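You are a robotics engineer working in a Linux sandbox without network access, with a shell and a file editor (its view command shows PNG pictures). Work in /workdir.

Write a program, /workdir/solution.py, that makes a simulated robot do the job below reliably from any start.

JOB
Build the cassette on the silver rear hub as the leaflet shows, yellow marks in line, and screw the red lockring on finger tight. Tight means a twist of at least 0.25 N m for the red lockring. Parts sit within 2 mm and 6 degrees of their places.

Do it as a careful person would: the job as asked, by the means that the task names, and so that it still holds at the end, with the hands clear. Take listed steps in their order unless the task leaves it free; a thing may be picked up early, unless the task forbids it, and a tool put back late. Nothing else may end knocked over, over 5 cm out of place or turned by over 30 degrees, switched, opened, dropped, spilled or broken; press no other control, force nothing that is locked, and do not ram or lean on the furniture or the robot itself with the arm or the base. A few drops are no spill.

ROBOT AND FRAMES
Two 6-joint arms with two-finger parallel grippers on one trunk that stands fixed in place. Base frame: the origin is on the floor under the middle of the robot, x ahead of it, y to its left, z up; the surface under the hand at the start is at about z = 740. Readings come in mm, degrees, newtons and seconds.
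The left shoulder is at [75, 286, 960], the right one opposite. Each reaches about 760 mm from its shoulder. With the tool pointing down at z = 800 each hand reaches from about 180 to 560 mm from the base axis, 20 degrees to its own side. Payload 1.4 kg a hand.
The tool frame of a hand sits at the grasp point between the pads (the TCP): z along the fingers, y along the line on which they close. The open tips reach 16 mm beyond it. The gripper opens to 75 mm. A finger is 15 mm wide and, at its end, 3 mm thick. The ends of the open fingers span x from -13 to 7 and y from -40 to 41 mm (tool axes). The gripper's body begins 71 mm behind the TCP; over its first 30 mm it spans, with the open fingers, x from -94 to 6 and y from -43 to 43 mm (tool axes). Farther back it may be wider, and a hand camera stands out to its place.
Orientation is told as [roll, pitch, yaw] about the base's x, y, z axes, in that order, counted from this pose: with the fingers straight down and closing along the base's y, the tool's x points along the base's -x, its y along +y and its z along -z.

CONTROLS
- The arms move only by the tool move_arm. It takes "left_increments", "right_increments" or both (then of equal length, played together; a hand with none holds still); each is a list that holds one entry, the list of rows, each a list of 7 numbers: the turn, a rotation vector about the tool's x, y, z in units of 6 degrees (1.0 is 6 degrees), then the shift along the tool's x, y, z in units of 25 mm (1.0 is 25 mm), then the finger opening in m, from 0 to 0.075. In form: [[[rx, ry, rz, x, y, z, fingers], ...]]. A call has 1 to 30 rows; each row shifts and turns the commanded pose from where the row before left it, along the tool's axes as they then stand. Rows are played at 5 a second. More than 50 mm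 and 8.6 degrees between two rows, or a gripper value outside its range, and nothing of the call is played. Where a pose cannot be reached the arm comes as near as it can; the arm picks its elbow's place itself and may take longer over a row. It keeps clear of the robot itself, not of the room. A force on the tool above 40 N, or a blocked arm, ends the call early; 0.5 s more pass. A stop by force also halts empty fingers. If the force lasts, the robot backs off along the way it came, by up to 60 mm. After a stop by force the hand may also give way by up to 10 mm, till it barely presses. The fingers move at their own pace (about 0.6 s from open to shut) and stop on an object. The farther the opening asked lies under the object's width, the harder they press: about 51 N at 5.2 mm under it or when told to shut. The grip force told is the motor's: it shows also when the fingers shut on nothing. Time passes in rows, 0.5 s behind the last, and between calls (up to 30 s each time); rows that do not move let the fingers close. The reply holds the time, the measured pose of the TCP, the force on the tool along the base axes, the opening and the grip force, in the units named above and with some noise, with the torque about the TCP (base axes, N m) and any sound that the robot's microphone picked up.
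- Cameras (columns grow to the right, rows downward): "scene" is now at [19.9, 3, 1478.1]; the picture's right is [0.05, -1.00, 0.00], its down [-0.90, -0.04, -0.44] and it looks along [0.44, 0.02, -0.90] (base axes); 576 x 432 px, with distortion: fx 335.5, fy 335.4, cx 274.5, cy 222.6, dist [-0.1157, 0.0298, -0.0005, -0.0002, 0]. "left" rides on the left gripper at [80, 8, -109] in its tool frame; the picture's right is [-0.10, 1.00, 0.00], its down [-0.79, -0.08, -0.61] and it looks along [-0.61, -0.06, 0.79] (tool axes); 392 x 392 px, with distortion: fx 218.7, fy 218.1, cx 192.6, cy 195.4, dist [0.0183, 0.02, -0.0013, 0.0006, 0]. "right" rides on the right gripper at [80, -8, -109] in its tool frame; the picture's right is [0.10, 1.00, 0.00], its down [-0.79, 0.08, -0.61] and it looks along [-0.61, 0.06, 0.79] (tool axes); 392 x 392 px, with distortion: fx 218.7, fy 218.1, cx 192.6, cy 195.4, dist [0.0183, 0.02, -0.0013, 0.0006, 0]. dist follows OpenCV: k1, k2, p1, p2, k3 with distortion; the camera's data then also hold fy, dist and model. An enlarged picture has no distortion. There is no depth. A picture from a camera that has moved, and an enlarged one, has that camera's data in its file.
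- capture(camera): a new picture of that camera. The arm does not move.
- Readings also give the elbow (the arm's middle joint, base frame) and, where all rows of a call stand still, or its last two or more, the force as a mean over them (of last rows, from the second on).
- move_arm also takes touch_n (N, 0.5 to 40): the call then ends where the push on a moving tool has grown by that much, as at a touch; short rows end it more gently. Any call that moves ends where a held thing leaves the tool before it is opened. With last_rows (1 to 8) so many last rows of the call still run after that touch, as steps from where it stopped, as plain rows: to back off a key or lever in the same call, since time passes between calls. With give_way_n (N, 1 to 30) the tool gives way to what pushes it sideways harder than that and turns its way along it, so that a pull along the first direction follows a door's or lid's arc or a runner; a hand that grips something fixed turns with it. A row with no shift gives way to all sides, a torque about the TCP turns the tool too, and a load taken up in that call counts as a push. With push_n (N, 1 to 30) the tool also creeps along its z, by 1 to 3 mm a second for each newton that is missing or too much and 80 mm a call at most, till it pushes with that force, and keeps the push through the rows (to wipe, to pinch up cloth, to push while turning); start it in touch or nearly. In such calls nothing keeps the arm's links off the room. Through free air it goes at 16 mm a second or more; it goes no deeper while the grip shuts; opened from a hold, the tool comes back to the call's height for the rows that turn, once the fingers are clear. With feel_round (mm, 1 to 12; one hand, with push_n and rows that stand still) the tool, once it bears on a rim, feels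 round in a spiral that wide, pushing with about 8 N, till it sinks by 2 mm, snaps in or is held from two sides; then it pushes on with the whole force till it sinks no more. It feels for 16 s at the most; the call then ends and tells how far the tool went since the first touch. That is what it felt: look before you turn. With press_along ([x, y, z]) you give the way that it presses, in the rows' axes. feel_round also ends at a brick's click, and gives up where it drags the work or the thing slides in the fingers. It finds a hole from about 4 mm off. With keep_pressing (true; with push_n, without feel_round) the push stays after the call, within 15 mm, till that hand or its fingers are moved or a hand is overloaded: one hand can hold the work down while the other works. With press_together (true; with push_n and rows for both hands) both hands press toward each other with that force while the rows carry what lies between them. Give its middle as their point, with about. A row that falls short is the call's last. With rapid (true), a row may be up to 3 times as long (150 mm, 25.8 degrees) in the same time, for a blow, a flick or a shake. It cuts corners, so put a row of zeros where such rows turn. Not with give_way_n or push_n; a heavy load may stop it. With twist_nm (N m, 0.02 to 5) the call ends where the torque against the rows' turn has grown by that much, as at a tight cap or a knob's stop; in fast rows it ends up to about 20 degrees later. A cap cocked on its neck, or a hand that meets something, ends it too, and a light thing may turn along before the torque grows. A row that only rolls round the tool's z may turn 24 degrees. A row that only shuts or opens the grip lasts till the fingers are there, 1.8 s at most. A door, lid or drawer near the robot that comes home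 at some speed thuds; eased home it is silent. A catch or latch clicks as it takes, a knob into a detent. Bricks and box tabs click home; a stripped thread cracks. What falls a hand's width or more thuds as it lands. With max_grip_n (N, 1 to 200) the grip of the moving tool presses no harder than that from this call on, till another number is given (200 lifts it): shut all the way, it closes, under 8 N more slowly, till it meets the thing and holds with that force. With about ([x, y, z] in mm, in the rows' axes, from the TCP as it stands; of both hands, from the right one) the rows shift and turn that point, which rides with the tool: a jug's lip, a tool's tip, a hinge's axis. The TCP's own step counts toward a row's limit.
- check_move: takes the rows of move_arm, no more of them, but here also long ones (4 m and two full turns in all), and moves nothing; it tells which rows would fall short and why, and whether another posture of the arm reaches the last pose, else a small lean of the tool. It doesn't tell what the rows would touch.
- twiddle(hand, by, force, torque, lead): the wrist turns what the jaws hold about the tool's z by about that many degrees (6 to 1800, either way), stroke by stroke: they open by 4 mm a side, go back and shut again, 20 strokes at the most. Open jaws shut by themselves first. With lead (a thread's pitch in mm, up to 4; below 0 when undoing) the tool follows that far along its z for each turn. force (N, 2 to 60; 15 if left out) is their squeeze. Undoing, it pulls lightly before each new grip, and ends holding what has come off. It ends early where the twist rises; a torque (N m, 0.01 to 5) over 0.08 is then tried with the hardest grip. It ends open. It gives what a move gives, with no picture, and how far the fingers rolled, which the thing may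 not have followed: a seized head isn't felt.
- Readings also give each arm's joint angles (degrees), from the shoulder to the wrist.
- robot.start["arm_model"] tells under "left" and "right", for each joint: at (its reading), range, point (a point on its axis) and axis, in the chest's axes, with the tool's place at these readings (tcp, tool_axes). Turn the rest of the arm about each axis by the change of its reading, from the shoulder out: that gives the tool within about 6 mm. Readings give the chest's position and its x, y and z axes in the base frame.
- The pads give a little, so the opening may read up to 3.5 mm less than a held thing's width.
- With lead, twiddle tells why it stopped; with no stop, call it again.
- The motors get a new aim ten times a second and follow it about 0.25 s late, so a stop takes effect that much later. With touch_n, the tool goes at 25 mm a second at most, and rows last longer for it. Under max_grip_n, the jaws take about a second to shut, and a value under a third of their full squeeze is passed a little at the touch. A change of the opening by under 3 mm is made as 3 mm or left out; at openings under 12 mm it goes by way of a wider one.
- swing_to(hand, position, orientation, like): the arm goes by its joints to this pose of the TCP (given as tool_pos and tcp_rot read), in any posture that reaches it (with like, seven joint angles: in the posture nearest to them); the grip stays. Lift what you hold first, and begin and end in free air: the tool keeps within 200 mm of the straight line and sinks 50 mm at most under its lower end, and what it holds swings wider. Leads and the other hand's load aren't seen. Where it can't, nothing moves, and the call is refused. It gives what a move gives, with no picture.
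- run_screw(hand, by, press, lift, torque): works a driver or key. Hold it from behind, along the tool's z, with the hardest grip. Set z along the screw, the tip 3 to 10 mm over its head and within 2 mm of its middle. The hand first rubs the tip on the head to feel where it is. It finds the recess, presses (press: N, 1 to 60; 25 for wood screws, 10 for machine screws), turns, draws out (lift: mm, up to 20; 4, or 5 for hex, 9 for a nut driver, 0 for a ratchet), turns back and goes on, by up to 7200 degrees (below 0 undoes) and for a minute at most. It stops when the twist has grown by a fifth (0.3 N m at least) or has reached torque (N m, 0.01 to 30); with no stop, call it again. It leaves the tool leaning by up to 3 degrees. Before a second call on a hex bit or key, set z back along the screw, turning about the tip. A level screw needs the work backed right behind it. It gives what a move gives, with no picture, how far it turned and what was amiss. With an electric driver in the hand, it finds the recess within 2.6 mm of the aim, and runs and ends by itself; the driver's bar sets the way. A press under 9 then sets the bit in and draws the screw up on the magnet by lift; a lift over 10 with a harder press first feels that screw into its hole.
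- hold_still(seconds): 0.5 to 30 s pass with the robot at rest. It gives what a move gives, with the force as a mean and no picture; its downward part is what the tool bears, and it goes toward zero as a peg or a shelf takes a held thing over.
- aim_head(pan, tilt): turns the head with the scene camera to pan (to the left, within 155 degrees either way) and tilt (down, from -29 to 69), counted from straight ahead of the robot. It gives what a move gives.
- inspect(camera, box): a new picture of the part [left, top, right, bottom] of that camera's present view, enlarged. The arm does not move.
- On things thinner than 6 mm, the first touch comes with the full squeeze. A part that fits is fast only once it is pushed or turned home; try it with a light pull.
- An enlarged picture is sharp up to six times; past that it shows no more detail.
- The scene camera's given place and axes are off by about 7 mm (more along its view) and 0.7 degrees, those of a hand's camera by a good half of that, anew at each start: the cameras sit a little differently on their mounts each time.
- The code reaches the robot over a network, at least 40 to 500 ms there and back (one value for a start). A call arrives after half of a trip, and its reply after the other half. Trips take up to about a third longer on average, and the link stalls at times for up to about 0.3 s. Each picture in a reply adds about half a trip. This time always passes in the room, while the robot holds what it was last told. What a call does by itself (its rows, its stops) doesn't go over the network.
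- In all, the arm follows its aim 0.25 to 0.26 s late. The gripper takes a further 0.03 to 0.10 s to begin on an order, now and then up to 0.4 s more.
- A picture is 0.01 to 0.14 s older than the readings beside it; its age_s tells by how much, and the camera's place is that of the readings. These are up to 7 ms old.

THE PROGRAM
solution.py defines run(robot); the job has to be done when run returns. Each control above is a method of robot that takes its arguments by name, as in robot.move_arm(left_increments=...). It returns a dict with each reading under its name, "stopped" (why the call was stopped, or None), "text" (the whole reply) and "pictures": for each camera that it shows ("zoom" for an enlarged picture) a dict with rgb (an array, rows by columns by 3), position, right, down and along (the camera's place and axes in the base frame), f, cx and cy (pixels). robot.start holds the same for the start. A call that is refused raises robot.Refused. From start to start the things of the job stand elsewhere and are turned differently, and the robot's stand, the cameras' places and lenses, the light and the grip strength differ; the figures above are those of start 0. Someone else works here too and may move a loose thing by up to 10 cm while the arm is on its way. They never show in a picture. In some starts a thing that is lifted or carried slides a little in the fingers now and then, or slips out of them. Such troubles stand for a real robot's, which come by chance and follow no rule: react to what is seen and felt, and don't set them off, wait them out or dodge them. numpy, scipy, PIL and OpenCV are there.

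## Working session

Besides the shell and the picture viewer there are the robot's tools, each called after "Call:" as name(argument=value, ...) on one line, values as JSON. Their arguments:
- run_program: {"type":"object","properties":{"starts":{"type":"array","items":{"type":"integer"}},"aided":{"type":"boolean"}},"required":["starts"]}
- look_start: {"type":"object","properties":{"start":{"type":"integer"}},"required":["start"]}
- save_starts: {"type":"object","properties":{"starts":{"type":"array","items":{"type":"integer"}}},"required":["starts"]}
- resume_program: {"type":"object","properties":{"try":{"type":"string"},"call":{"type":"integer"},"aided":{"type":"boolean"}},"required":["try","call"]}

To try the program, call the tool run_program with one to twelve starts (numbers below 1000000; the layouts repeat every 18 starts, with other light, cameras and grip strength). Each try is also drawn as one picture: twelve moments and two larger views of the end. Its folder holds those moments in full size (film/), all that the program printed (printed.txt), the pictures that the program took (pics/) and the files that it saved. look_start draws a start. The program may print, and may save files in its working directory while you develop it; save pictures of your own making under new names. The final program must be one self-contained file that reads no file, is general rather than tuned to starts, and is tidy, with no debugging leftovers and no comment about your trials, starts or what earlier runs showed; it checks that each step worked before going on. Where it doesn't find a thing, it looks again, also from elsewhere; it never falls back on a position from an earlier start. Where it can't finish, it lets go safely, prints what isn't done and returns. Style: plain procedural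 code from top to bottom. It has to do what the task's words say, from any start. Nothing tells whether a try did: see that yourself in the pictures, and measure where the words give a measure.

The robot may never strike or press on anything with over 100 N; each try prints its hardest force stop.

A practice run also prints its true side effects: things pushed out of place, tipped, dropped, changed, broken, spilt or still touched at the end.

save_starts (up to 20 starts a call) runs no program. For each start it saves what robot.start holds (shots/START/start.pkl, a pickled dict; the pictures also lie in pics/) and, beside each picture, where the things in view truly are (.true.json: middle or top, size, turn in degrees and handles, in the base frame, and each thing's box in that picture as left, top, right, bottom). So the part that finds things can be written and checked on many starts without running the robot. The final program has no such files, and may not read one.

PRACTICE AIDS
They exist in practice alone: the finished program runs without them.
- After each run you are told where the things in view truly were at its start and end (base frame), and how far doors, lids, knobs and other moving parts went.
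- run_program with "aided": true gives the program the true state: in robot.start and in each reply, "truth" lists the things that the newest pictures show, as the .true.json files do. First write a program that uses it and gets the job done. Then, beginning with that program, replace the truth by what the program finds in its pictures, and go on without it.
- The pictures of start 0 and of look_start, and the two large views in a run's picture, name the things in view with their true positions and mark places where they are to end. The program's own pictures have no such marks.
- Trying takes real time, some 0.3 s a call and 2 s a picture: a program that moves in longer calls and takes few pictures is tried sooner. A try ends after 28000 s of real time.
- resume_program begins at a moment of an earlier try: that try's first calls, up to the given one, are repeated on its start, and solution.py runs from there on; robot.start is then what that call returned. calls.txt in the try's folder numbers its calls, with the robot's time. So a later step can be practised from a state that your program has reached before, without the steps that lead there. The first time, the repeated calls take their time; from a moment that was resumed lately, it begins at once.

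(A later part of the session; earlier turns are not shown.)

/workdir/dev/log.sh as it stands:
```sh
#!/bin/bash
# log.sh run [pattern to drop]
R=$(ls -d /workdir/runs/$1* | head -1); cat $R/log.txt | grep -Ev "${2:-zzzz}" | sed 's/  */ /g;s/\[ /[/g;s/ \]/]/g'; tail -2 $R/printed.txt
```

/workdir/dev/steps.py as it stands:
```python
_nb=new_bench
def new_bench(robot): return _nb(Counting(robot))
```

Call:
run_program(starts=[60,61,62,63,69,73], aided=true)

```text
start 60: the program ran to its end; ended at 1672 s after 727 calls; force stops 0; side effects: none; picture: runs/049_start60/film.png
truly, at the start (base frame, mm): twenty-eight-tooth sprocket middle [550.0, 270.0, 770.0], turned -78.0 degrees; black spacer ring middle [375.0, -180.0, 772.0], turned -90.0 degrees; twenty-four-tooth sprocket middle [555.0, 115.0, 770.0], turned -105.0 degrees; black spacer ring middle [375.0, -255.0, 772.0], turned -90.0 degrees; twenty-one-tooth sprocket middle [390.0, 280.0, 770.0], turned -70.0 degrees; black spacer ring middle [375.0, -330.0, 772.0], turned -90.0 degrees; nineteen-tooth sprocket middle [405.0, 155.0, 770.0], turned -98.0 degrees; black spacer ring middle [460.0, -180.0, 772.0], turned -90.0 degrees; seventeen-tooth sprocket middle [565.0, -195.0, 770.0], turned -76.0 degrees; black spacer ring middle [460.0, -255.0, 772.0], turned -90.0 degrees; fifteen-tooth sprocket middle [390.0, 45.0, 770.0], turned -108.0 degrees; black spacer ring middle [460.0, -330.0, 772.0], turned -90.0 degrees; thirteen-tooth sprocket middle [570.0, -390.0, 770.0], turned -81.0 degrees; eleven-tooth sprocket middle [570.0, -298.0, 771.0], turned -102.0 degrees; red lockring middle [425.0, -405.0, 766.0], turned -90.0 degrees
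truly, at the end (base frame, mm): twenty-eight-tooth sprocket middle [551.0, 270.0, 770.0], turned -78.0 degrees; black spacer ring middle [375.0, -180.0, 772.0], turned -90.0 degrees; twenty-four-tooth sprocket middle [556.0, 115.0, 770.0], turned -105.0 degrees; black spacer ring middle [375.0, -255.0, 772.0], turned -90.0 degrees; twenty-one-tooth sprocket middle [388.0, 289.0, 769.0], turned -74.0 degrees; black spacer ring middle [375.0, -330.0, 772.0], turned -90.0 degrees; nineteen-tooth sprocket middle [408.0, 154.0, 771.0], turned -41.0 degrees; black spacer ring middle [460.0, -180.0, 772.0], turned -90.0 degrees; seventeen-tooth sprocket middle [565.0, -195.0, 770.0], turned -76.0 degrees; black spacer ring middle [460.0, -255.0, 772.0], turned -90.0 degrees; fifteen-tooth sprocket middle [391.0, 45.0, 770.0], turned -108.0 degrees; black spacer ring middle [460.0, -330.0, 772.0], turned -90.0 degrees; thirteen-tooth sprocket middle [570.0, -390.0, 770.0], turned -81.0 degrees; eleven-tooth sprocket middle [570.0, -298.0, 771.0], turned -102.0 degrees; red lockring middle [425.0, -405.0, 766.0], turned -90.0 degrees; cassette job board middle [475.0, -55.0, 756.0], turned -90.0 degrees

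start 61: the program ran to its end; ended at 1097 s after 550 calls; force stops 0; side effects: none; picture: runs/049_start61/film.png
truly, at the start (base frame, mm): twenty-eight-tooth sprocket middle [500.0, 270.0, 770.0], turned -78.0 degrees; black spacer ring middle [325.0, -180.0, 772.0], turned -90.0 degrees; twenty-four-tooth sprocket middle [505.0, 115.0, 770.0], turned -105.0 degrees; black spacer ring middle [325.0, -255.0, 772.0], turned -90.0 degrees; twenty-one-tooth sprocket middle [340.0, 280.0, 770.0], turned -70.0 degrees; black spacer ring middle [325.0, -330.0, 772.0], turned -90.0 degrees; nineteen-tooth sprocket middle [355.0, 155.0, 770.0], turned -98.0 degrees; black spacer ring middle [410.0, -180.0, 772.0], turned -90.0 degrees; seventeen-tooth sprocket middle [515.0, -195.0, 770.0], turned -76.0 degrees; black spacer ring middle [410.0, -255.0, 772.0], turned -90.0 degrees; fifteen-tooth sprocket middle [340.0, 45.0, 770.0], turned -108.0 degrees; black spacer ring middle [410.0, -330.0, 772.0], turned -90.0 degrees; thirteen-tooth sprocket middle [520.0, -390.0, 770.0], turned -81.0 degrees; eleven-tooth sprocket middle [520.0, -298.0, 771.0], turned -102.0 degrees; red lockring middle [375.0, -405.0, 766.0], turned -90.0 degrees; cassette job board middle [425.0, -55.0, 756.0], turned -90.0 degrees
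truly, at the end (base frame, mm): twenty-eight-tooth sprocket middle [500.0, 270.0, 770.0], turned -78.0 degrees; black spacer ring middle [325.0, -180.0, 772.0], turned -90.0 degrees; twenty-four-tooth sprocket middle [505.0, 115.0, 770.0], turned -105.0 degrees; black spacer ring middle [325.0, -255.0, 772.0], turned -90.0 degrees; twenty-one-tooth sprocket middle [340.0, 280.0, 770.0], turned -70.0 degrees; black spacer ring middle [325.0, -330.0, 772.0], turned -90.0 degrees; nineteen-tooth sprocket middle [357.0, 155.0, 771.0], turned -98.0 degrees; black spacer ring middle [422.0, -173.0, 765.0], turned -80.0 degrees; seventeen-tooth sprocket middle [515.0, -195.0, 770.0], turned -76.0 degrees; black spacer ring middle [410.0, -255.0, 772.0], turned -90.0 degrees; fifteen-tooth sprocket middle [341.0, 45.0, 770.0], turned -108.0 degrees; black spacer ring middle [410.0, -330.0, 772.0], turned -90.0 degrees; thirteen-tooth sprocket middle [523.0, -391.0, 771.0], turned -81.0 degrees; eleven-tooth sprocket middle [521.0, -297.0, 771.0], turned -98.0 degrees; red lockring middle [375.0, -405.0, 766.0], turned -90.0 degrees

start 62: the program ran to its end; ended at 626 s after 352 calls; force stops 0; side effects: none; picture: runs/049_start62/film.png
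truly, at the start (base frame, mm): twenty-eight-tooth sprocket middle [550.0, 370.0, 770.0], turned -78.0 degrees; black spacer ring middle [375.0, -80.0, 772.0], turned -90.0 degrees; twenty-four-tooth sprocket middle [555.0, 215.0, 770.0], turned -105.0 degrees; black spacer ring middle [375.0, -155.0, 772.0], turned -90.0 degrees; twenty-one-tooth sprocket middle [390.0, 380.0, 770.0], turned -70.0 degrees; black spacer ring middle [375.0, -230.0, 772.0], turned -90.0 degrees; nineteen-tooth sprocket middle [405.0, 255.0, 770.0], turned -98.0 degrees; black spacer ring middle [460.0, -80.0, 772.0], turned -90.0 degrees; seventeen-tooth sprocket middle [565.0, -95.0, 770.0], turned -76.0 degrees; black spacer ring middle [460.0, -155.0, 772.0], turned -90.0 degrees; fifteen-tooth sprocket middle [390.0, 145.0, 770.0], turned -108.0 degrees; black spacer ring middle [460.0, -230.0, 772.0], turned -90.0 degrees; thirteen-tooth sprocket middle [570.0, -290.0, 770.0], turned -81.0 degrees; eleven-tooth sprocket middle [570.0, -198.0, 771.0], turned -102.0 degrees; red lockring middle [425.0, -305.0, 766.0], turned -90.0 degrees; cassette job board middle [475.0, 45.0, 756.0], turned -90.0 degrees
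truly, at the end (base frame, mm): twenty-eight-tooth sprocket middle [550.0, 370.0, 770.0], turned -78.0 degrees; black spacer ring middle [375.0, -80.0, 772.0], turned -90.0 degrees; twenty-four-tooth sprocket middle [542.0, 207.0, 769.0], turned -127.0 degrees; black spacer ring middle [375.0, -155.0, 772.0], turned -90.0 degrees; twenty-one-tooth sprocket middle [390.0, 380.0, 770.0], turned -70.0 degrees; black spacer ring middle [375.0, -230.0, 772.0], turned -90.0 degrees; nineteen-tooth sprocket middle [405.0, 255.0, 770.0], turned -98.0 degrees; black spacer ring middle [460.0, -80.0, 772.0], turned -90.0 degrees; seventeen-tooth sprocket middle [568.0, -94.0, 771.0], turned -75.0 degrees; black spacer ring middle [460.0, -155.0, 772.0], turned -90.0 degrees; fifteen-tooth sprocket middle [390.0, 145.0, 770.0], turned -108.0 degrees; black spacer ring middle [460.0, -230.0, 772.0], turned -90.0 degrees; thirteen-tooth sprocket middle [570.0, -290.0, 770.0], turned -81.0 degrees; eleven-tooth sprocket middle [570.0, -198.0, 771.0], turned -102.0 degrees; red lockring middle [425.0, -305.0, 766.0], turned -90.0 degrees

start 63: the program ran to its end; ended at 1247 s after 746 calls; force stops 0; side effects: none; picture: runs/049_start63/film.png
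truly, at the start (base frame, mm): twenty-eight-tooth sprocket middle [550.0, 320.0, 770.0], turned -78.0 degrees; black spacer ring middle [375.0, -130.0, 772.0], turned -90.0 degrees; twenty-four-tooth sprocket middle [555.0, 165.0, 770.0], turned -105.0 degrees; black spacer ring middle [375.0, -205.0, 772.0], turned -90.0 degrees; twenty-one-tooth sprocket middle [390.0, 330.0, 770.0], turned -70.0 degrees; black spacer ring middle [375.0, -280.0, 772.0], turned -90.0 degrees; nineteen-tooth sprocket middle [405.0, 205.0, 770.0], turned -98.0 degrees; black spacer ring middle [460.0, -130.0, 772.0], turned -90.0 degrees; seventeen-tooth sprocket middle [565.0, -145.0, 770.0], turned -76.0 degrees; black spacer ring middle [460.0, -205.0, 772.0], turned -90.0 degrees; fifteen-tooth sprocket middle [390.0, 95.0, 770.0], turned -108.0 degrees; black spacer ring middle [460.0, -280.0, 772.0], turned -90.0 degrees; thirteen-tooth sprocket middle [570.0, -340.0, 770.0], turned -81.0 degrees; eleven-tooth sprocket middle [570.0, -248.0, 771.0], turned -102.0 degrees; red lockring middle [425.0, -355.0, 766.0], turned -90.0 degrees; cassette job board middle [475.0, -5.0, 756.0], turned -90.0 degrees
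truly, at the end (base frame, mm): twenty-eight-tooth sprocket middle [551.0, 320.0, 770.0], turned -78.0 degrees; black spacer ring middle [376.0, -130.0, 772.0], turned -90.0 degrees; twenty-four-tooth sprocket middle [556.0, 165.0, 770.0], turned -105.0 degrees; black spacer ring middle [376.0, -205.0, 772.0], turned -90.0 degrees; twenty-one-tooth sprocket middle [389.0, 330.0, 771.0], turned -69.0 degrees; black spacer ring middle [376.0, -280.0, 772.0], turned -90.0 degrees; nineteen-tooth sprocket middle [408.0, 208.0, 771.0], turned -97.0 degrees; black spacer ring middle [478.0, -112.0, 764.0], turned -86.0 degrees; seventeen-tooth sprocket middle [566.0, -145.0, 770.0], turned -76.0 degrees; black spacer ring middle [461.0, -205.0, 772.0], turned -90.0 degrees; fifteen-tooth sprocket middle [392.0, 95.0, 770.0], turned -109.0 degrees; black spacer ring middle [461.0, -280.0, 772.0], turned -90.0 degrees; thirteen-tooth sprocket middle [571.0, -340.0, 770.0], turned -81.0 degrees; eleven-tooth sprocket middle [571.0, -248.0, 771.0], turned -102.0 degrees; red lockring middle [426.0, -355.0, 766.0], turned -90.0 degrees

start 69: the program ran to its end; ended at 993 s after 592 calls; force stops 0; side effects: none; picture: runs/049_start69/film.png
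truly, at the start (base frame, mm): twenty-eight-tooth sprocket middle [450.0, 270.0, 770.0], turned -78.0 degrees; black spacer ring middle [275.0, -180.0, 772.0], turned -90.0 degrees; twenty-four-tooth sprocket middle [455.0, 115.0, 770.0], turned -105.0 degrees; black spacer ring middle [275.0, -255.0, 772.0], turned -90.0 degrees; twenty-one-tooth sprocket middle [290.0, 280.0, 770.0], turned -70.0 degrees; black spacer ring middle [275.0, -330.0, 772.0], turned -90.0 degrees; nineteen-tooth sprocket middle [305.0, 155.0, 770.0], turned -98.0 degrees; black spacer ring middle [360.0, -180.0, 772.0], turned -90.0 degrees; seventeen-tooth sprocket middle [465.0, -195.0, 770.0], turned -76.0 degrees; black spacer ring middle [360.0, -255.0, 772.0], turned -90.0 degrees; fifteen-tooth sprocket middle [290.0, 45.0, 770.0], turned -108.0 degrees; black spacer ring middle [360.0, -330.0, 772.0], turned -90.0 degrees; thirteen-tooth sprocket middle [470.0, -390.0, 770.0], turned -81.0 degrees; eleven-tooth sprocket middle [470.0, -298.0, 771.0], turned -102.0 degrees; red lockring middle [325.0, -405.0, 766.0], turned -90.0 degrees; cassette job board middle [375.0, -55.0, 756.0], turned -90.0 degrees
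truly, at the end (base frame, mm): twenty-eight-tooth sprocket middle [451.0, 271.0, 771.0], turned -79.0 degrees; black spacer ring middle [275.0, -180.0, 772.0], turned -90.0 degrees; twenty-four-tooth sprocket middle [455.0, 115.0, 770.0], turned -105.0 degrees; black spacer ring middle [275.0, -255.0, 772.0], turned -90.0 degrees; twenty-one-tooth sprocket middle [290.0, 280.0, 770.0], turned -70.0 degrees; black spacer ring middle [275.0, -330.0, 772.0], turned -90.0 degrees; nineteen-tooth sprocket middle [305.0, 155.0, 770.0], turned -98.0 degrees; black spacer ring middle [360.0, -180.0, 772.0], turned -90.0 degrees; seventeen-tooth sprocket middle [465.0, -195.0, 770.0], turned -75.0 degrees; black spacer ring middle [360.0, -255.0, 772.0], turned -90.0 degrees; fifteen-tooth sprocket middle [291.0, 45.0, 770.0], turned -108.0 degrees; black spacer ring middle [360.0, -330.0, 772.0], turned -90.0 degrees; thirteen-tooth sprocket middle [470.0, -389.0, 770.0], turned -81.0 degrees; eleven-tooth sprocket middle [470.0, -298.0, 771.0], turned -102.0 degrees; red lockring middle [325.0, -405.0, 766.0], turned -90.0 degrees

start 73: the program ran to its end; ended at 1028 s after 688 calls; force stops 1, the hardest at 40 N; side effects: none; picture: runs/049_start73/film.png
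truly, at the start (base frame, mm): twenty-eight-tooth sprocket middle [500.0, 320.0, 770.0], turned -78.0 degrees; black spacer ring middle [325.0, -130.0, 772.0], turned -90.0 degrees; twenty-four-tooth sprocket middle [505.0, 165.0, 770.0], turned -105.0 degrees; black spacer ring middle [325.0, -205.0, 772.0], turned -90.0 degrees; twenty-one-tooth sprocket middle [340.0, 330.0, 770.0], turned -70.0 degrees; black spacer ring middle [325.0, -280.0, 772.0], turned -90.0 degrees; nineteen-tooth sprocket middle [355.0, 205.0, 770.0], turned -98.0 degrees; black spacer ring middle [410.0, -130.0, 772.0], turned -90.0 degrees; seventeen-tooth sprocket middle [515.0, -145.0, 770.0], turned -76.0 degrees; black spacer ring middle [410.0, -205.0, 772.0], turned -90.0 degrees; fifteen-tooth sprocket middle [340.0, 95.0, 770.0], turned -108.0 degrees; black spacer ring middle [410.0, -280.0, 772.0], turned -90.0 degrees; thirteen-tooth sprocket middle [520.0, -340.0, 770.0], turned -81.0 degrees; eleven-tooth sprocket middle [520.0, -248.0, 771.0], turned -102.0 degrees; red lockring middle [375.0, -355.0, 766.0], turned -90.0 degrees; cassette job board middle [425.0, -5.0, 756.0], turned -90.0 degrees
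truly, at the end (base frame, mm): twenty-eight-tooth sprocket middle [501.0, 321.0, 770.0], turned -79.0 degrees; black spacer ring middle [325.0, -130.0, 772.0], turned -90.0 degrees; twenty-four-tooth sprocket middle [505.0, 165.0, 770.0], turned -105.0 degrees; black spacer ring middle [325.0, -205.0, 772.0], turned -90.0 degrees; twenty-one-tooth sprocket middle [339.0, 330.0, 770.0], turned -67.0 degrees; black spacer ring middle [325.0, -280.0, 772.0], turned -90.0 degrees; nineteen-tooth sprocket middle [354.0, 205.0, 770.0], turned -97.0 degrees; black spacer ring middle [415.0, -148.0, 765.0], turned 42.0 degrees; seventeen-tooth sprocket middle [515.0, -145.0, 770.0], turned -76.0 degrees; black spacer ring middle [410.0, -205.0, 772.0], turned -90.0 degrees; fifteen-tooth sprocket middle [341.0, 95.0, 770.0], turned -108.0 degrees; black spacer ring middle [410.0, -280.0, 772.0], turned -90.0 degrees; thirteen-tooth sprocket middle [520.0, -340.0, 770.0], turned -81.0 degrees; eleven-tooth sprocket middle [520.0, -248.0, 771.0], turned -102.0 degrees; red lockring middle [375.0, -355.0, 766.0], turned -90.0 degrees
```

```bash
cd /workdir; for s in 60 61 62 63 69 73; do echo; echo == $s; dev/log.sh 049_start$s | grep -E "DROP|RESULT|TROUBLE|TRUTH|fallen grip" | sed 's/^\[[0-9]* [0-9]*s\] //;s/-tooth sprocket//;s/TRUTH //;s/black spacer ring/sp/;s/\.00//g;s/\.0//g' | tr '\n' ';' | sed 's/DROP/\nDROP/g' | cut -c1-520; done
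```

```text
== 60

DROP 19 7;dropped nineteen [460, 47, 750] 111 180;fallen grip 23.80 258;fallen grip 63 658;RESULT ok 19 0;after nineteen [408, 154, 771] -41 174;
DROP 24 3;dropped twenty-four [537, 95, 767] -109 20;dropped nineteen [408, 154, 771] -41 174;fallen grip 33.30 35.15;RESULT ok 24 0;after nineteen [408, 154, 771] -41 174;
DROP 28 5;dropped twenty-eight [540, 236, 766] -79 17;dropped nineteen [408, 154, 771] -41 174;fallen grip 42.90 43.21;RESULT ok 28 0;after nineteen [408, 154, 771] -41 174;
DROP 21 3;dropped twenty-one [407, 280, 768] -78 25;dropped nineteen [408, 154, 771] -41 174;fallen grip 0 29.11;TROUBLE the fingers missed the fallen 21;trouble twenty-one [399, 280, 769] -63 26;trouble nineteen [408, 154, 771] -41 174;trouble cassette job board [475, -55, 756] -90 0;fallen grip 0 29.11;TROUBLE the fingers missed the fallen 21;trouble twenty-one [387, 289, 769] -74 26;trouble nineteen [408, 154, 771] -41 174;trouble cassette job board [475, -55, 756] -90 0;fallen grip 0 29.11;TROUBLE the fingers m

== 61

DROP 13 7;fallen grip 54.70 577;RESULT ok 13 0;after thirteen [523, -391, 771] -81 8;
DROP spacer 3;dropped sp [422, -173, 765] -80 45;dropped thirteen [523, -391, 771] -81 8;RESULT ok spacer 0;after sp [422, -173, 765] -80 45;after thirteen [523, -391, 771] -81 8;
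DROP 15 3;dropped sp [422, -173, 765] -80 46;dropped fifteen [351, 38, 767] -108 33;dropped thirteen [523, -391, 771] -81 8;dropped cassette job board [425, -55, 756] -90 0;fallen grip 63.30 658;RESULT ok 15 0;after sp [422, -173, 765] -80 45;after thirteen [523, -391, 771] -81 8;
DROP 19 5;dropped nineteen [395, 64, 763] 89 161;dropped sp [422, -173, 765] -80 45;dropped thirteen [523, -391, 771] -81 8;fallen grip 23 258;RESULT ok 19 0;after nineteen [357, 155, 771] -98 176;after sp [422, -173, 765] -80 45;after thirteen [523, -391, 771] -81 8;

== 62

DROP 17 7;dropped seventeen [565, -28, 765] -83 25;fallen grip 18.90 216;RESULT ok 17 0;after seventeen [568, -94, 771] -75 8;
DROP 24 3;dropped twenty-four [551, 203, 769] -109 22;dropped seventeen [568, -94, 771] -75 8;fallen grip 0 35.15;TROUBLE the fingers missed the fallen 24;trouble twenty-four [542, 207, 769] -127 22;trouble seventeen [568, -94, 771] -75 8;TROUBLE neither hand can get at the fallen 24;trouble twenty-four [542, 207, 769] -127 22;trouble seventeen [568, -94, 771] -75 8;TROUBLE neither hand can get at the fallen 24;trouble twenty-four [542, 207, 769] -127 22;trouble seventeen [568, -94, 771] -75 8;RESULT failed 24;

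== 63

DROP 19 4;dropped nineteen [433, 209, 766] -80 24;fallen grip 23.40 258;RESULT ok 19 0;after nineteen [407, 207, 771] -97 7;
DROP 15 5;dropped nineteen [407, 207, 771] -97 7;dropped fifteen [422, 74, 763] -107 23;dropped cassette job board [475, -5, 756] -90 0;fallen grip 16 174;TROUBLE the right arm was short of its aim;trouble nineteen [407, 208, 771] -97 7;trouble fifteen [399, 100, 769] -102 36;trouble cassette job board [475, -5, 756] -90 0;TROUBLE the right arm was stopped in row 16 (right hand): the arm was blocked (forearm on something outside); the commanded pose is now the measured one;trouble nineteen [408, 208, 771] -97 7;tro
DROP 21 3;dropped twenty-one [407, 329, 768] -69 24;dropped nineteen [408, 208, 771] -97 8;fallen grip 0 29.11;TROUBLE the fingers missed the fallen 21;trouble twenty-one [402, 334, 769] -63 25;trouble nineteen [408, 208, 771] -97 8;trouble cassette job board [476, -5, 756] -90 0;fallen grip 27.20 29.11;RESULT ok 21 1;after twenty-one [389, 330, 771] -69 4;after nineteen [408, 208, 771] -97 8;
DROP spacer 5;dropped twenty-one [389, 330, 771] -69 4;dropped nineteen [408, 208, 771] -97 8;dropped sp [478, -112, 764] -86 40;TROUBLE neither hand can get at the fallen spacer;trouble twenty-one [389, 330, 771] -69 4;trouble nineteen [408, 208, 771] -97 8;trouble sp [478, -112, 764] -86 40;TROUBLE neither hand can get at the fallen spacer;trouble twenty-one [389, 330, 771] -69 4;trouble nineteen [408, 208, 771] -97 8;trouble sp [478, -112, 764] -86 40;TROUBLE neither hand can get at the fallen spacer;trouble twe

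== 69

DROP 17 7;dropped seventeen [467, -132, 764] -85 23;fallen grip 19 216;RESULT ok 17 0;
DROP 28 7;dropped twenty-eight [433, 216, 763] -76 13;fallen grip 41.30 43.21;RESULT ok 28 0;after twenty-eight [452, 271, 771] -79 5;
DROP 13 6;dropped twenty-eight [452, 271, 771] -79 5;fallen grip 54.50 577;RESULT ok 13 0;after twenty-eight [452, 271, 771] -79 5;
DROP 15 4;dropped twenty-eight [452, 271, 771] -79 5;dropped fifteen [307, 27, 765] -110 29;dropped cassette job board [375, -55, 756] -90 0;fallen grip 63.10 658;RESULT ok 15 0;after twenty-eight [451, 271, 771] -79 4;

== 73

DROP 19 4;dropped nineteen [376, 187, 766] -94 24;fallen grip 23.30 258;RESULT ok 19 0;after nineteen [352, 204, 771] -97 6;
DROP 28 4;dropped twenty-eight [489, 297, 768] -82 18;dropped nineteen [352, 204, 771] -97 5;fallen grip 42 43.21;RESULT ok 28 0;after nineteen [353, 205, 771] -97 5;
DROP 15 6;dropped nineteen [353, 205, 771] -97 5;dropped fifteen [380, 69, 760] -105 19;fallen grip 0 658;TROUBLE the fingers missed the fallen 15;trouble nineteen [353, 205, 771] -97 5;trouble fifteen [368, 98, 765] -95 28;trouble cassette job board [425, -5, 756] -90 0;fallen grip 62.50 658;fallen grip 62.50 658;RESULT ok 15 1;after nineteen [353, 205, 771] -97 5;
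DROP spacer 7;dropped nineteen [353, 205, 771] -97 5;dropped sp [441, -103, 750] 62 180;TROUBLE the right arm was stopped in row 3 (right hand): the force on the tool passed its limit at 40 N (the readings are from after the stop); the commanded pose is now the measured one;trouble nineteen [353, 205, 771] -97 4;trouble sp [441, -102, 750] 62 180;trouble cassette job board [425, -5, 756] -90 0;fallen grip 3.30 5;RESULT ok spacer 1;after sp [415, -148, 765] 42 137;
```

```bash
cd /workdir && ls dev dev/src && wc -l dev/src/* && cat dev/mk.sh
```

```text
dev:
around.sh
base.py
dv.py
e1.py
e10.py
e11.py
e12.py
e2.py
e3.py
e4.py
e5.py
e6.py
e7.py
e8.py
e9.py
e_askew.py
e_drop.py
ed.py
fake.py
fallen.pkl
full.py
harness.py
kin.py
lint.py
log.sh
mc.py
mcbase.py
meas.py
mk.sh
mont.py
mot0.py
pairs.py
plans.py
plot.py
res.py
show.py
src
src_v1
src_v2
src_v3
src_v4
src_v5
stat.py
steps.py
t1.py
t10.py
t11.py
t12.py
t13.py
t14.py
t15.py
t16.py
t17.py
t18.py
t19.py
t2.py
t20.py
t21.py
t22.py
t23.py
t24.py
t25.py
t26.py
t27.py
t28.py
t29.py
t3.py
t4.py
t5.py
t6.py
t7.py
t8.py
t9.py
vis0.py
x1.py
x2.py

dev/src:
10_geom.py
20_vision.py
30_shapes.py
40_arms.py
50_looking.py
60_travel.py
70_grasps.py
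80_picking.py
82_fallen.py
85_placing.py
88_lockring.py
90_job.py
   104 dev/src/10_geom.py
   186 dev/src/20_vision.py
   204 dev/src/30_shapes.py
   216 dev/src/40_arms.py
   263 dev/src/50_looking.py
   117 dev/src/60_travel.py
   182 dev/src/70_grasps.py
   130 dev/src/80_picking.py
   138 dev/src/82_fallen.py
   261 dev/src/85_placing.py
   105 dev/src/88_lockring.py
   146 dev/src/90_job.py
  2052 total
#!/bin/bash
# mk.sh experiment.py [run:checkpoint:stop ...]
cd /workdir; for f in dev/src/*.py; do cat $f; echo; echo; done > solution.py; cat dev/harness.py dev/steps.py $1 >> solution.py
shift; echo "STATES=[]" >> solution.py
for a in "$@"; do IFS=: read r c s <<< "$a"; echo "STATES.append(('$(cat runs/$r/cp_$c.txt)',(${s:-99},${c#*_})))" >> solution.py; grep "CHECKPOINT $c " runs/$r/log.txt | sed "s/^/$r /"; done; python3 -m py_compile solution.py
```

```bash
cd /workdir && cat dev/src/10_geom.py dev/src/20_vision.py
```

```text
from contextlib import suppress
from functools import cache
from itertools import product
from types import SimpleNamespace

import cv2
import numpy as np
from scipy.signal import fftconvolve
from scipy.spatial.transform import Rotation

# ---------------------------------------------------------------- geometry
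# Lengths are in mm and angles in degrees. A pose is a pair (position, axes).

UP = np.array([0.0, 0.0, 1.0])
HAND_DOWN = np.diag([-1.0, 1.0, -1.0])
SIDE = {"left": 1, "right": -1}
OTHER = {"left": "right", "right": "left"}


class Trouble(Exception):
    """A step that could not be completed."""


def turn(vector):
    return Rotation.from_rotvec(np.asarray(vector, float), degrees=True).as_matrix()


def turn_vector(axes):
    return Rotation.from_matrix(axes).as_rotvec(degrees=True)


def about(axis, angle):
    c, s = np.cos(np.radians(angle)), np.sin(np.radians(angle))
    i, j = {"x": (1, 2), "y": (2, 0), "z": (0, 1)}[axis]
    axes = np.eye(3)
    axes[i, i], axes[i, j], axes[j, i], axes[j, j] = c, -s, s, c
    return axes


def norm(vector):
    return float(np.linalg.norm(vector))


def unit(vector):
    return vector / np.linalg.norm(vector, axis=-1, keepdims=True)


def wrap(angle):
    return (angle + 180) % 360 - 180


def bearing(vector):
    return float(np.degrees(np.arctan2(vector[1], vector[0])))


def polar(radius, angle, z=0.0):
    angle = np.radians(angle)
    return np.stack(np.broadcast_arrays(radius * np.cos(angle), radius * np.sin(angle), z), -1).astype(float)


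def compose(a, b):
    return a[0] + a[1] @ b[0], a[1] @ b[1]


def inverse(a):
    return -a[1].T @ a[0], a[1].T


def relative(a, b):
    """Pose b in the frame of pose a."""
    return compose(inverse(a), b)


def difference(a, b):
    """The shift and the turn that lead from pose b to pose a."""
    return np.r_[a[0] - b[0], turn_vector(a[1] @ b[1].T)]


def shifted(pose, shift):
    return pose[0] + shift, pose[1]


def turned(pose, rotation, centre):
    return centre + rotation @ (pose[0] - centre), rotation @ pose[1]


def between(a, b, share):
    return a[0] + (b[0] - a[0]) * share, turn(turn_vector(b[1] @ a[1].T) * share) @ a[1]


def levelling(axes):
    """The least rotation that stands the z of these axes upright."""
    axis = np.cross(axes[:, 2], UP)
    return turn(axis / max(norm(axis), 1e-9) * tilt_of(axes))


def tilt_of(axes):
    return float(np.degrees(np.arccos(np.clip(axes[2, 2], -1, 1))))


def heading(axes):
    return bearing((levelling(axes) @ axes)[:, 0])


# ---------------------------------------------------------------- fitting outlines to pictures
# A view is a picture with its camera's pose (columns: right, down, along).
# An outline is a function of the eye's place in a thing's own frame. It gives rows of
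# edge point (3), edge direction (3), weight (1) for the edges that can be seen from there.


def camera_pose(picture):
    axes = np.column_stack([picture["right"], picture["down"], picture["along"]])
    return np.array(picture["position"], float), Rotation.from_matrix(axes).as_matrix()


def make_view(picture, pose):
    return {"pose": pose, "f": np.array([picture["f"], picture.get("fy", picture["f"])]),
            "centre": np.array([picture["cx"], picture["cy"]]), "dist": picture.get("dist"),
            "image": np.asarray(picture["rgb"], np.float32), "hidden": None}


def project(view, points):
    local = (points - view["pose"][0]) @ view["pose"][1]
    flat = local[..., :2] / np.maximum(local[..., 2:], 1.0)
    if view["dist"] is not None:
        r2 = np.minimum((flat ** 2).sum(-1, keepdims=True), 2.0)
        flat = flat * (1 + view["dist"][0] * r2 + view["dist"][1] * r2 ** 2)
    return flat * view["f"] + view["centre"]


def in_picture(view, pixels, margin):
    size = np.array(view["image"].shape[1::-1]) - 1
    return ((pixels >= margin) & (pixels <= size - margin)).all(-1)


def sample(image, pixels):
    pixels = pixels.astype(np.float32)
    return cv2.remap(image, pixels[..., 0], pixels[..., 1], cv2.INTER_LINEAR, borderMode=cv2.BORDER_REPLICATE)


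def colours(view, pose, points):
    """The colours seen at points that are given in the frame of pose."""
    pixels = project(view, points @ pose[1].T + pose[0])
    return sample(view["image"], pixels.reshape(-1, pixels.shape[-2], 2)).reshape(*points.shape[:-1], 3)


def projected_edges(view, outline, pose):
    """World points, pixels, image normals and weights of the outline's edges within the picture."""
    edges = outline((view["pose"][0] - pose[0]) @ pose[1])
    points = edges[:, :3] @ pose[1].T + pose[0]
    pixels = project(view, points)
    along = project(view, points + 0.01 * edges[:, 3:6] @ pose[1].T) - pixels
    normals = unit(along[:, ::-1] * [1, -1] + 1e-12)
    keep = in_picture(view, pixels, 3) & (edges[:, 6] > 0)
    if view["hidden"]:
        keep &= ~view["hidden"](points)
    return points[keep], pixels[keep], normals[keep], edges[keep, 6]


def nearest_edges(view, pixels, normals, reach):
    """Distance along each normal to the clearest edge nearby, and how sure that edge is (0 to 1)."""
    steps = np.arange(-reach - 2.5, reach + 2.6, 0.5)
    line = pixels[:, None] + steps[:, None] * normals[:, None]
    side = normals[:, None, ::-1] * [1, -1]
    profile = sum(sample(view["image"], line + k * side) for k in (-1, 0, 1)) / 3
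    kernel = np.arange(-4, 5) * np.exp(-0.5 * (np.arange(-4, 5) / 1.6) ** 2)
    slope = cv2.filter2D(profile, -1, (kernel / (kernel @ np.arange(-2, 2.1, 0.5)))[None])
    slope = np.linalg.norm(slope, axis=2) / np.sqrt(1.0 + profile.mean(2) / 40)
    left, middle, right = slope[:, 3:-5], slope[:, 4:-4], slope[:, 5:-3]
    peaks = np.where((middle >= left) & (middle > right), middle, 0)
    best = (np.sqrt(peaks) * np.exp(-0.5 * (steps[4:-4] / reach) ** 2)).argmax(1)
    rows = np.arange(len(best))
    a, b, c = left[rows, best], middle[rows, best], right[rows, best]
    offset = steps[4:-4][best] + 0.25 * np.clip((a - c) / np.minimum(a - 2 * b + c, -1e-6), -2, 2)
    return offset, np.clip((peaks[rows, best] - 1.2) / 3.0, 0, 1)


def refine(views, outline, pose, slack, reaches=(6, 4, 2.5, 1.5), anchor=None):
    """Fit a pose to the edges in the views. Slack is how far it may lie from anchor, along
    and about the anchor's axes. Gives the pose and the share of the outline that was matched."""
    anchor = anchor or pose
    frame = np.kron(np.eye(2), anchor[1].T)
    stiffness = frame.T @ np.diag(1.0 / np.asarray(slack, float) ** 2) @ frame
    share = 0.0
    for reach in reaches:
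        blocks = []
        for view in views:
            points, pixels, normals, weights = projected_edges(view, outline, pose)
            if len(points) < 8:
                continue
            offsets, sure = nearest_edges(view, pixels, normals, reach)
            pull = np.column_stack([((project(view, points + step) - pixels) * normals).sum(1) * 100
                                    for step in np.eye(3) * 0.01])
            blocks.append(np.column_stack([pull, np.radians(np.cross(points - pose[0], pull)), offsets, sure, weights]))
        if not blocks:
            return pose, 0.0
        blocks = np.vstack(blocks)
        slopes, offsets, sure, weights = blocks[:, :6], blocks[:, 6], blocks[:, 7], blocks[:, 8]
        away = difference(pose, anchor)
        step = np.zeros(6)
        for spread in np.geomspace(reach, max(reach / 5, 0.35), 6):
            trust = sure * weights / (1 + ((offsets - slopes @ step) / spread) ** 2) ** 1.5
            weighted = slopes.T * trust / (1 + spread) ** 2
            step = np.linalg.solve(weighted @ slopes + stiffness, weighted @ offsets - stiffness @ away)
        pose = pose[0] + step[:3], turn(step[3:]) @ pose[1]
        share = float((weights * sure * (np.abs(offsets - slopes @ step) < 0.8)).sum() / weights.sum())
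    return pose, share


def edge_maps(view):
    """Half-size maps of edge strength for twelve edge directions."""
    if "edge maps" not in view:
        image = cv2.GaussianBlur(view["image"], (0, 0), 1.0)
        scale = 8 * np.sqrt(1.0 + image.mean(2, keepdims=True) / 40)
        dx, dy = cv2.Sobel(image, -1, 1, 0) / scale, cv2.Sobel(image, -1, 0, 1) / scale
        xx, xy, yy = (dx * dx).sum(2), (dx * dy).sum(2), (dy * dy).sum(2)
        total = xx + yy + 1e-6
        maps = []
        for c, s, _ in polar(1, np.arange(0, 180, 15)):
            part = (c * c * xx + 2 * c * s * xy + s * s * yy) / total
            strength = (part ** 4 * total / (total + 6.0)).astype(np.float32)
            maps.append(cv2.GaussianBlur(strength, (0, 0), 1.2)[::2, ::2])
        view["edge maps"] = np.array(maps)
    return view["edge maps"]


def direction_bins(normals):
    return np.round(np.arctan2(normals[:, 1], normals[:, 0]) / np.radians(15)).astype(int) % 12


def search(view, outline, guesses, span, keep=4):
    """Slide each guessed pose across the line of sight by up to span; give the best few."""
    eye = view["pose"][0]
    depth = (guesses[0][0] - eye) @ view["pose"][1][:, 2]
    reach = int(span * view["f"][0] / depth / 2) + 1
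    maps = np.pad(edge_maps(view), ((0, 0), (reach, reach), (reach, reach)))
    found = []
    for pose in guesses:
        _, pixels, normals, weights = projected_edges(view, outline, pose)
        if len(pixels) < 8:
            continue
        picks = np.linspace(0, len(pixels) - 1, min(len(pixels), 200)).astype(int)
        bins, cells = direction_bins(normals), np.round(pixels / 2).astype(int)
        score = sum(weights[i] * maps[bins[i], cells[i, 1]:cells[i, 1] + 2 * reach + 1,
                                      cells[i, 0]:cells[i, 0] + 2 * reach + 1] for i in picks)
        row, column = np.unravel_index(score.argmax(), score.shape)
        sight = (pose[0] - eye) @ view["pose"][1]
        moved = sight + np.r_[2 * (np.array([column, row]) - reach) * sight[2] / view["f"], 0]
        swing = turn(view["pose"][1] @ np.degrees(np.cross(unit(sight), unit(moved))))
        found.append((score.max() / weights[picks].sum(), (eye + view["pose"][1] @ moved, swing @ pose[1])))
    return [pose for _, pose in sorted(found, key=lambda item: -item[0])[:keep]]


def triangulate(views, outline, pose, eye, span):
    """Slide the pose along the line of sight from eye to where all the views agree best."""
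    shifts = np.arange(-span, span + 0.1, 0.3)[:, None] * unit(pose[0] - eye)
    score = np.zeros(len(shifts))
    for view in views:
        points, _, normals, weights = projected_edges(view, outline, pose)
        maps = edge_maps(view)
        cells = np.round(project(view, points + shifts[:, None]) / 2).astype(int).clip(0, np.array(maps.shape[:0:-1]) - 1)
        score += maps[direction_bins(normals), cells[..., 1], cells[..., 0]] @ weights
    return shifted(pose, shifts[score.argmax()])


def guesses_round(view, pose, depth, tilt, spin):
    """Poses spread along the line of sight, tipped toward the eye, and spun about their z."""
    sight = unit(pose[0] - view["pose"][0])
    across = unit(np.cross(sight, pose[1][:, 2]))

    def spread(span, step):
        count = int(np.ceil(span / step - 0.5))
        return np.arange(-count, count + 1) * step

    distance = norm(pose[0] - view["pose"][0])
    return [(pose[0] + d * sight, turn(t * across) @ turn(r * sight) @ pose[1] @ about("z", s))
            for d in spread(depth, 0.03 * distance) for t in spread(tilt, 2.5)
            for r in spread(tilt, 4.0) for s in spread(spin, 3.5)]


def locate(views, outline, pose, slack, span, depth=0.0, tilt=0.0, spin=0.0):
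    """Search for the outline near pose in each view, then fit it to all of them."""
    starts = [pose]
    for view in views:
        found = search(view, outline, guesses_round(view, pose, depth, tilt, spin), span)
        starts += [triangulate(views, outline, start, view["pose"][0], 1.5 * span) if views[1:] else start for start in found]
    fits = [refine(views, outline, start, slack, (6, 4, 4, 2.5, 1.5), pose) for start in starts]
    return max(fits, key=lambda fit: fit[1])
```

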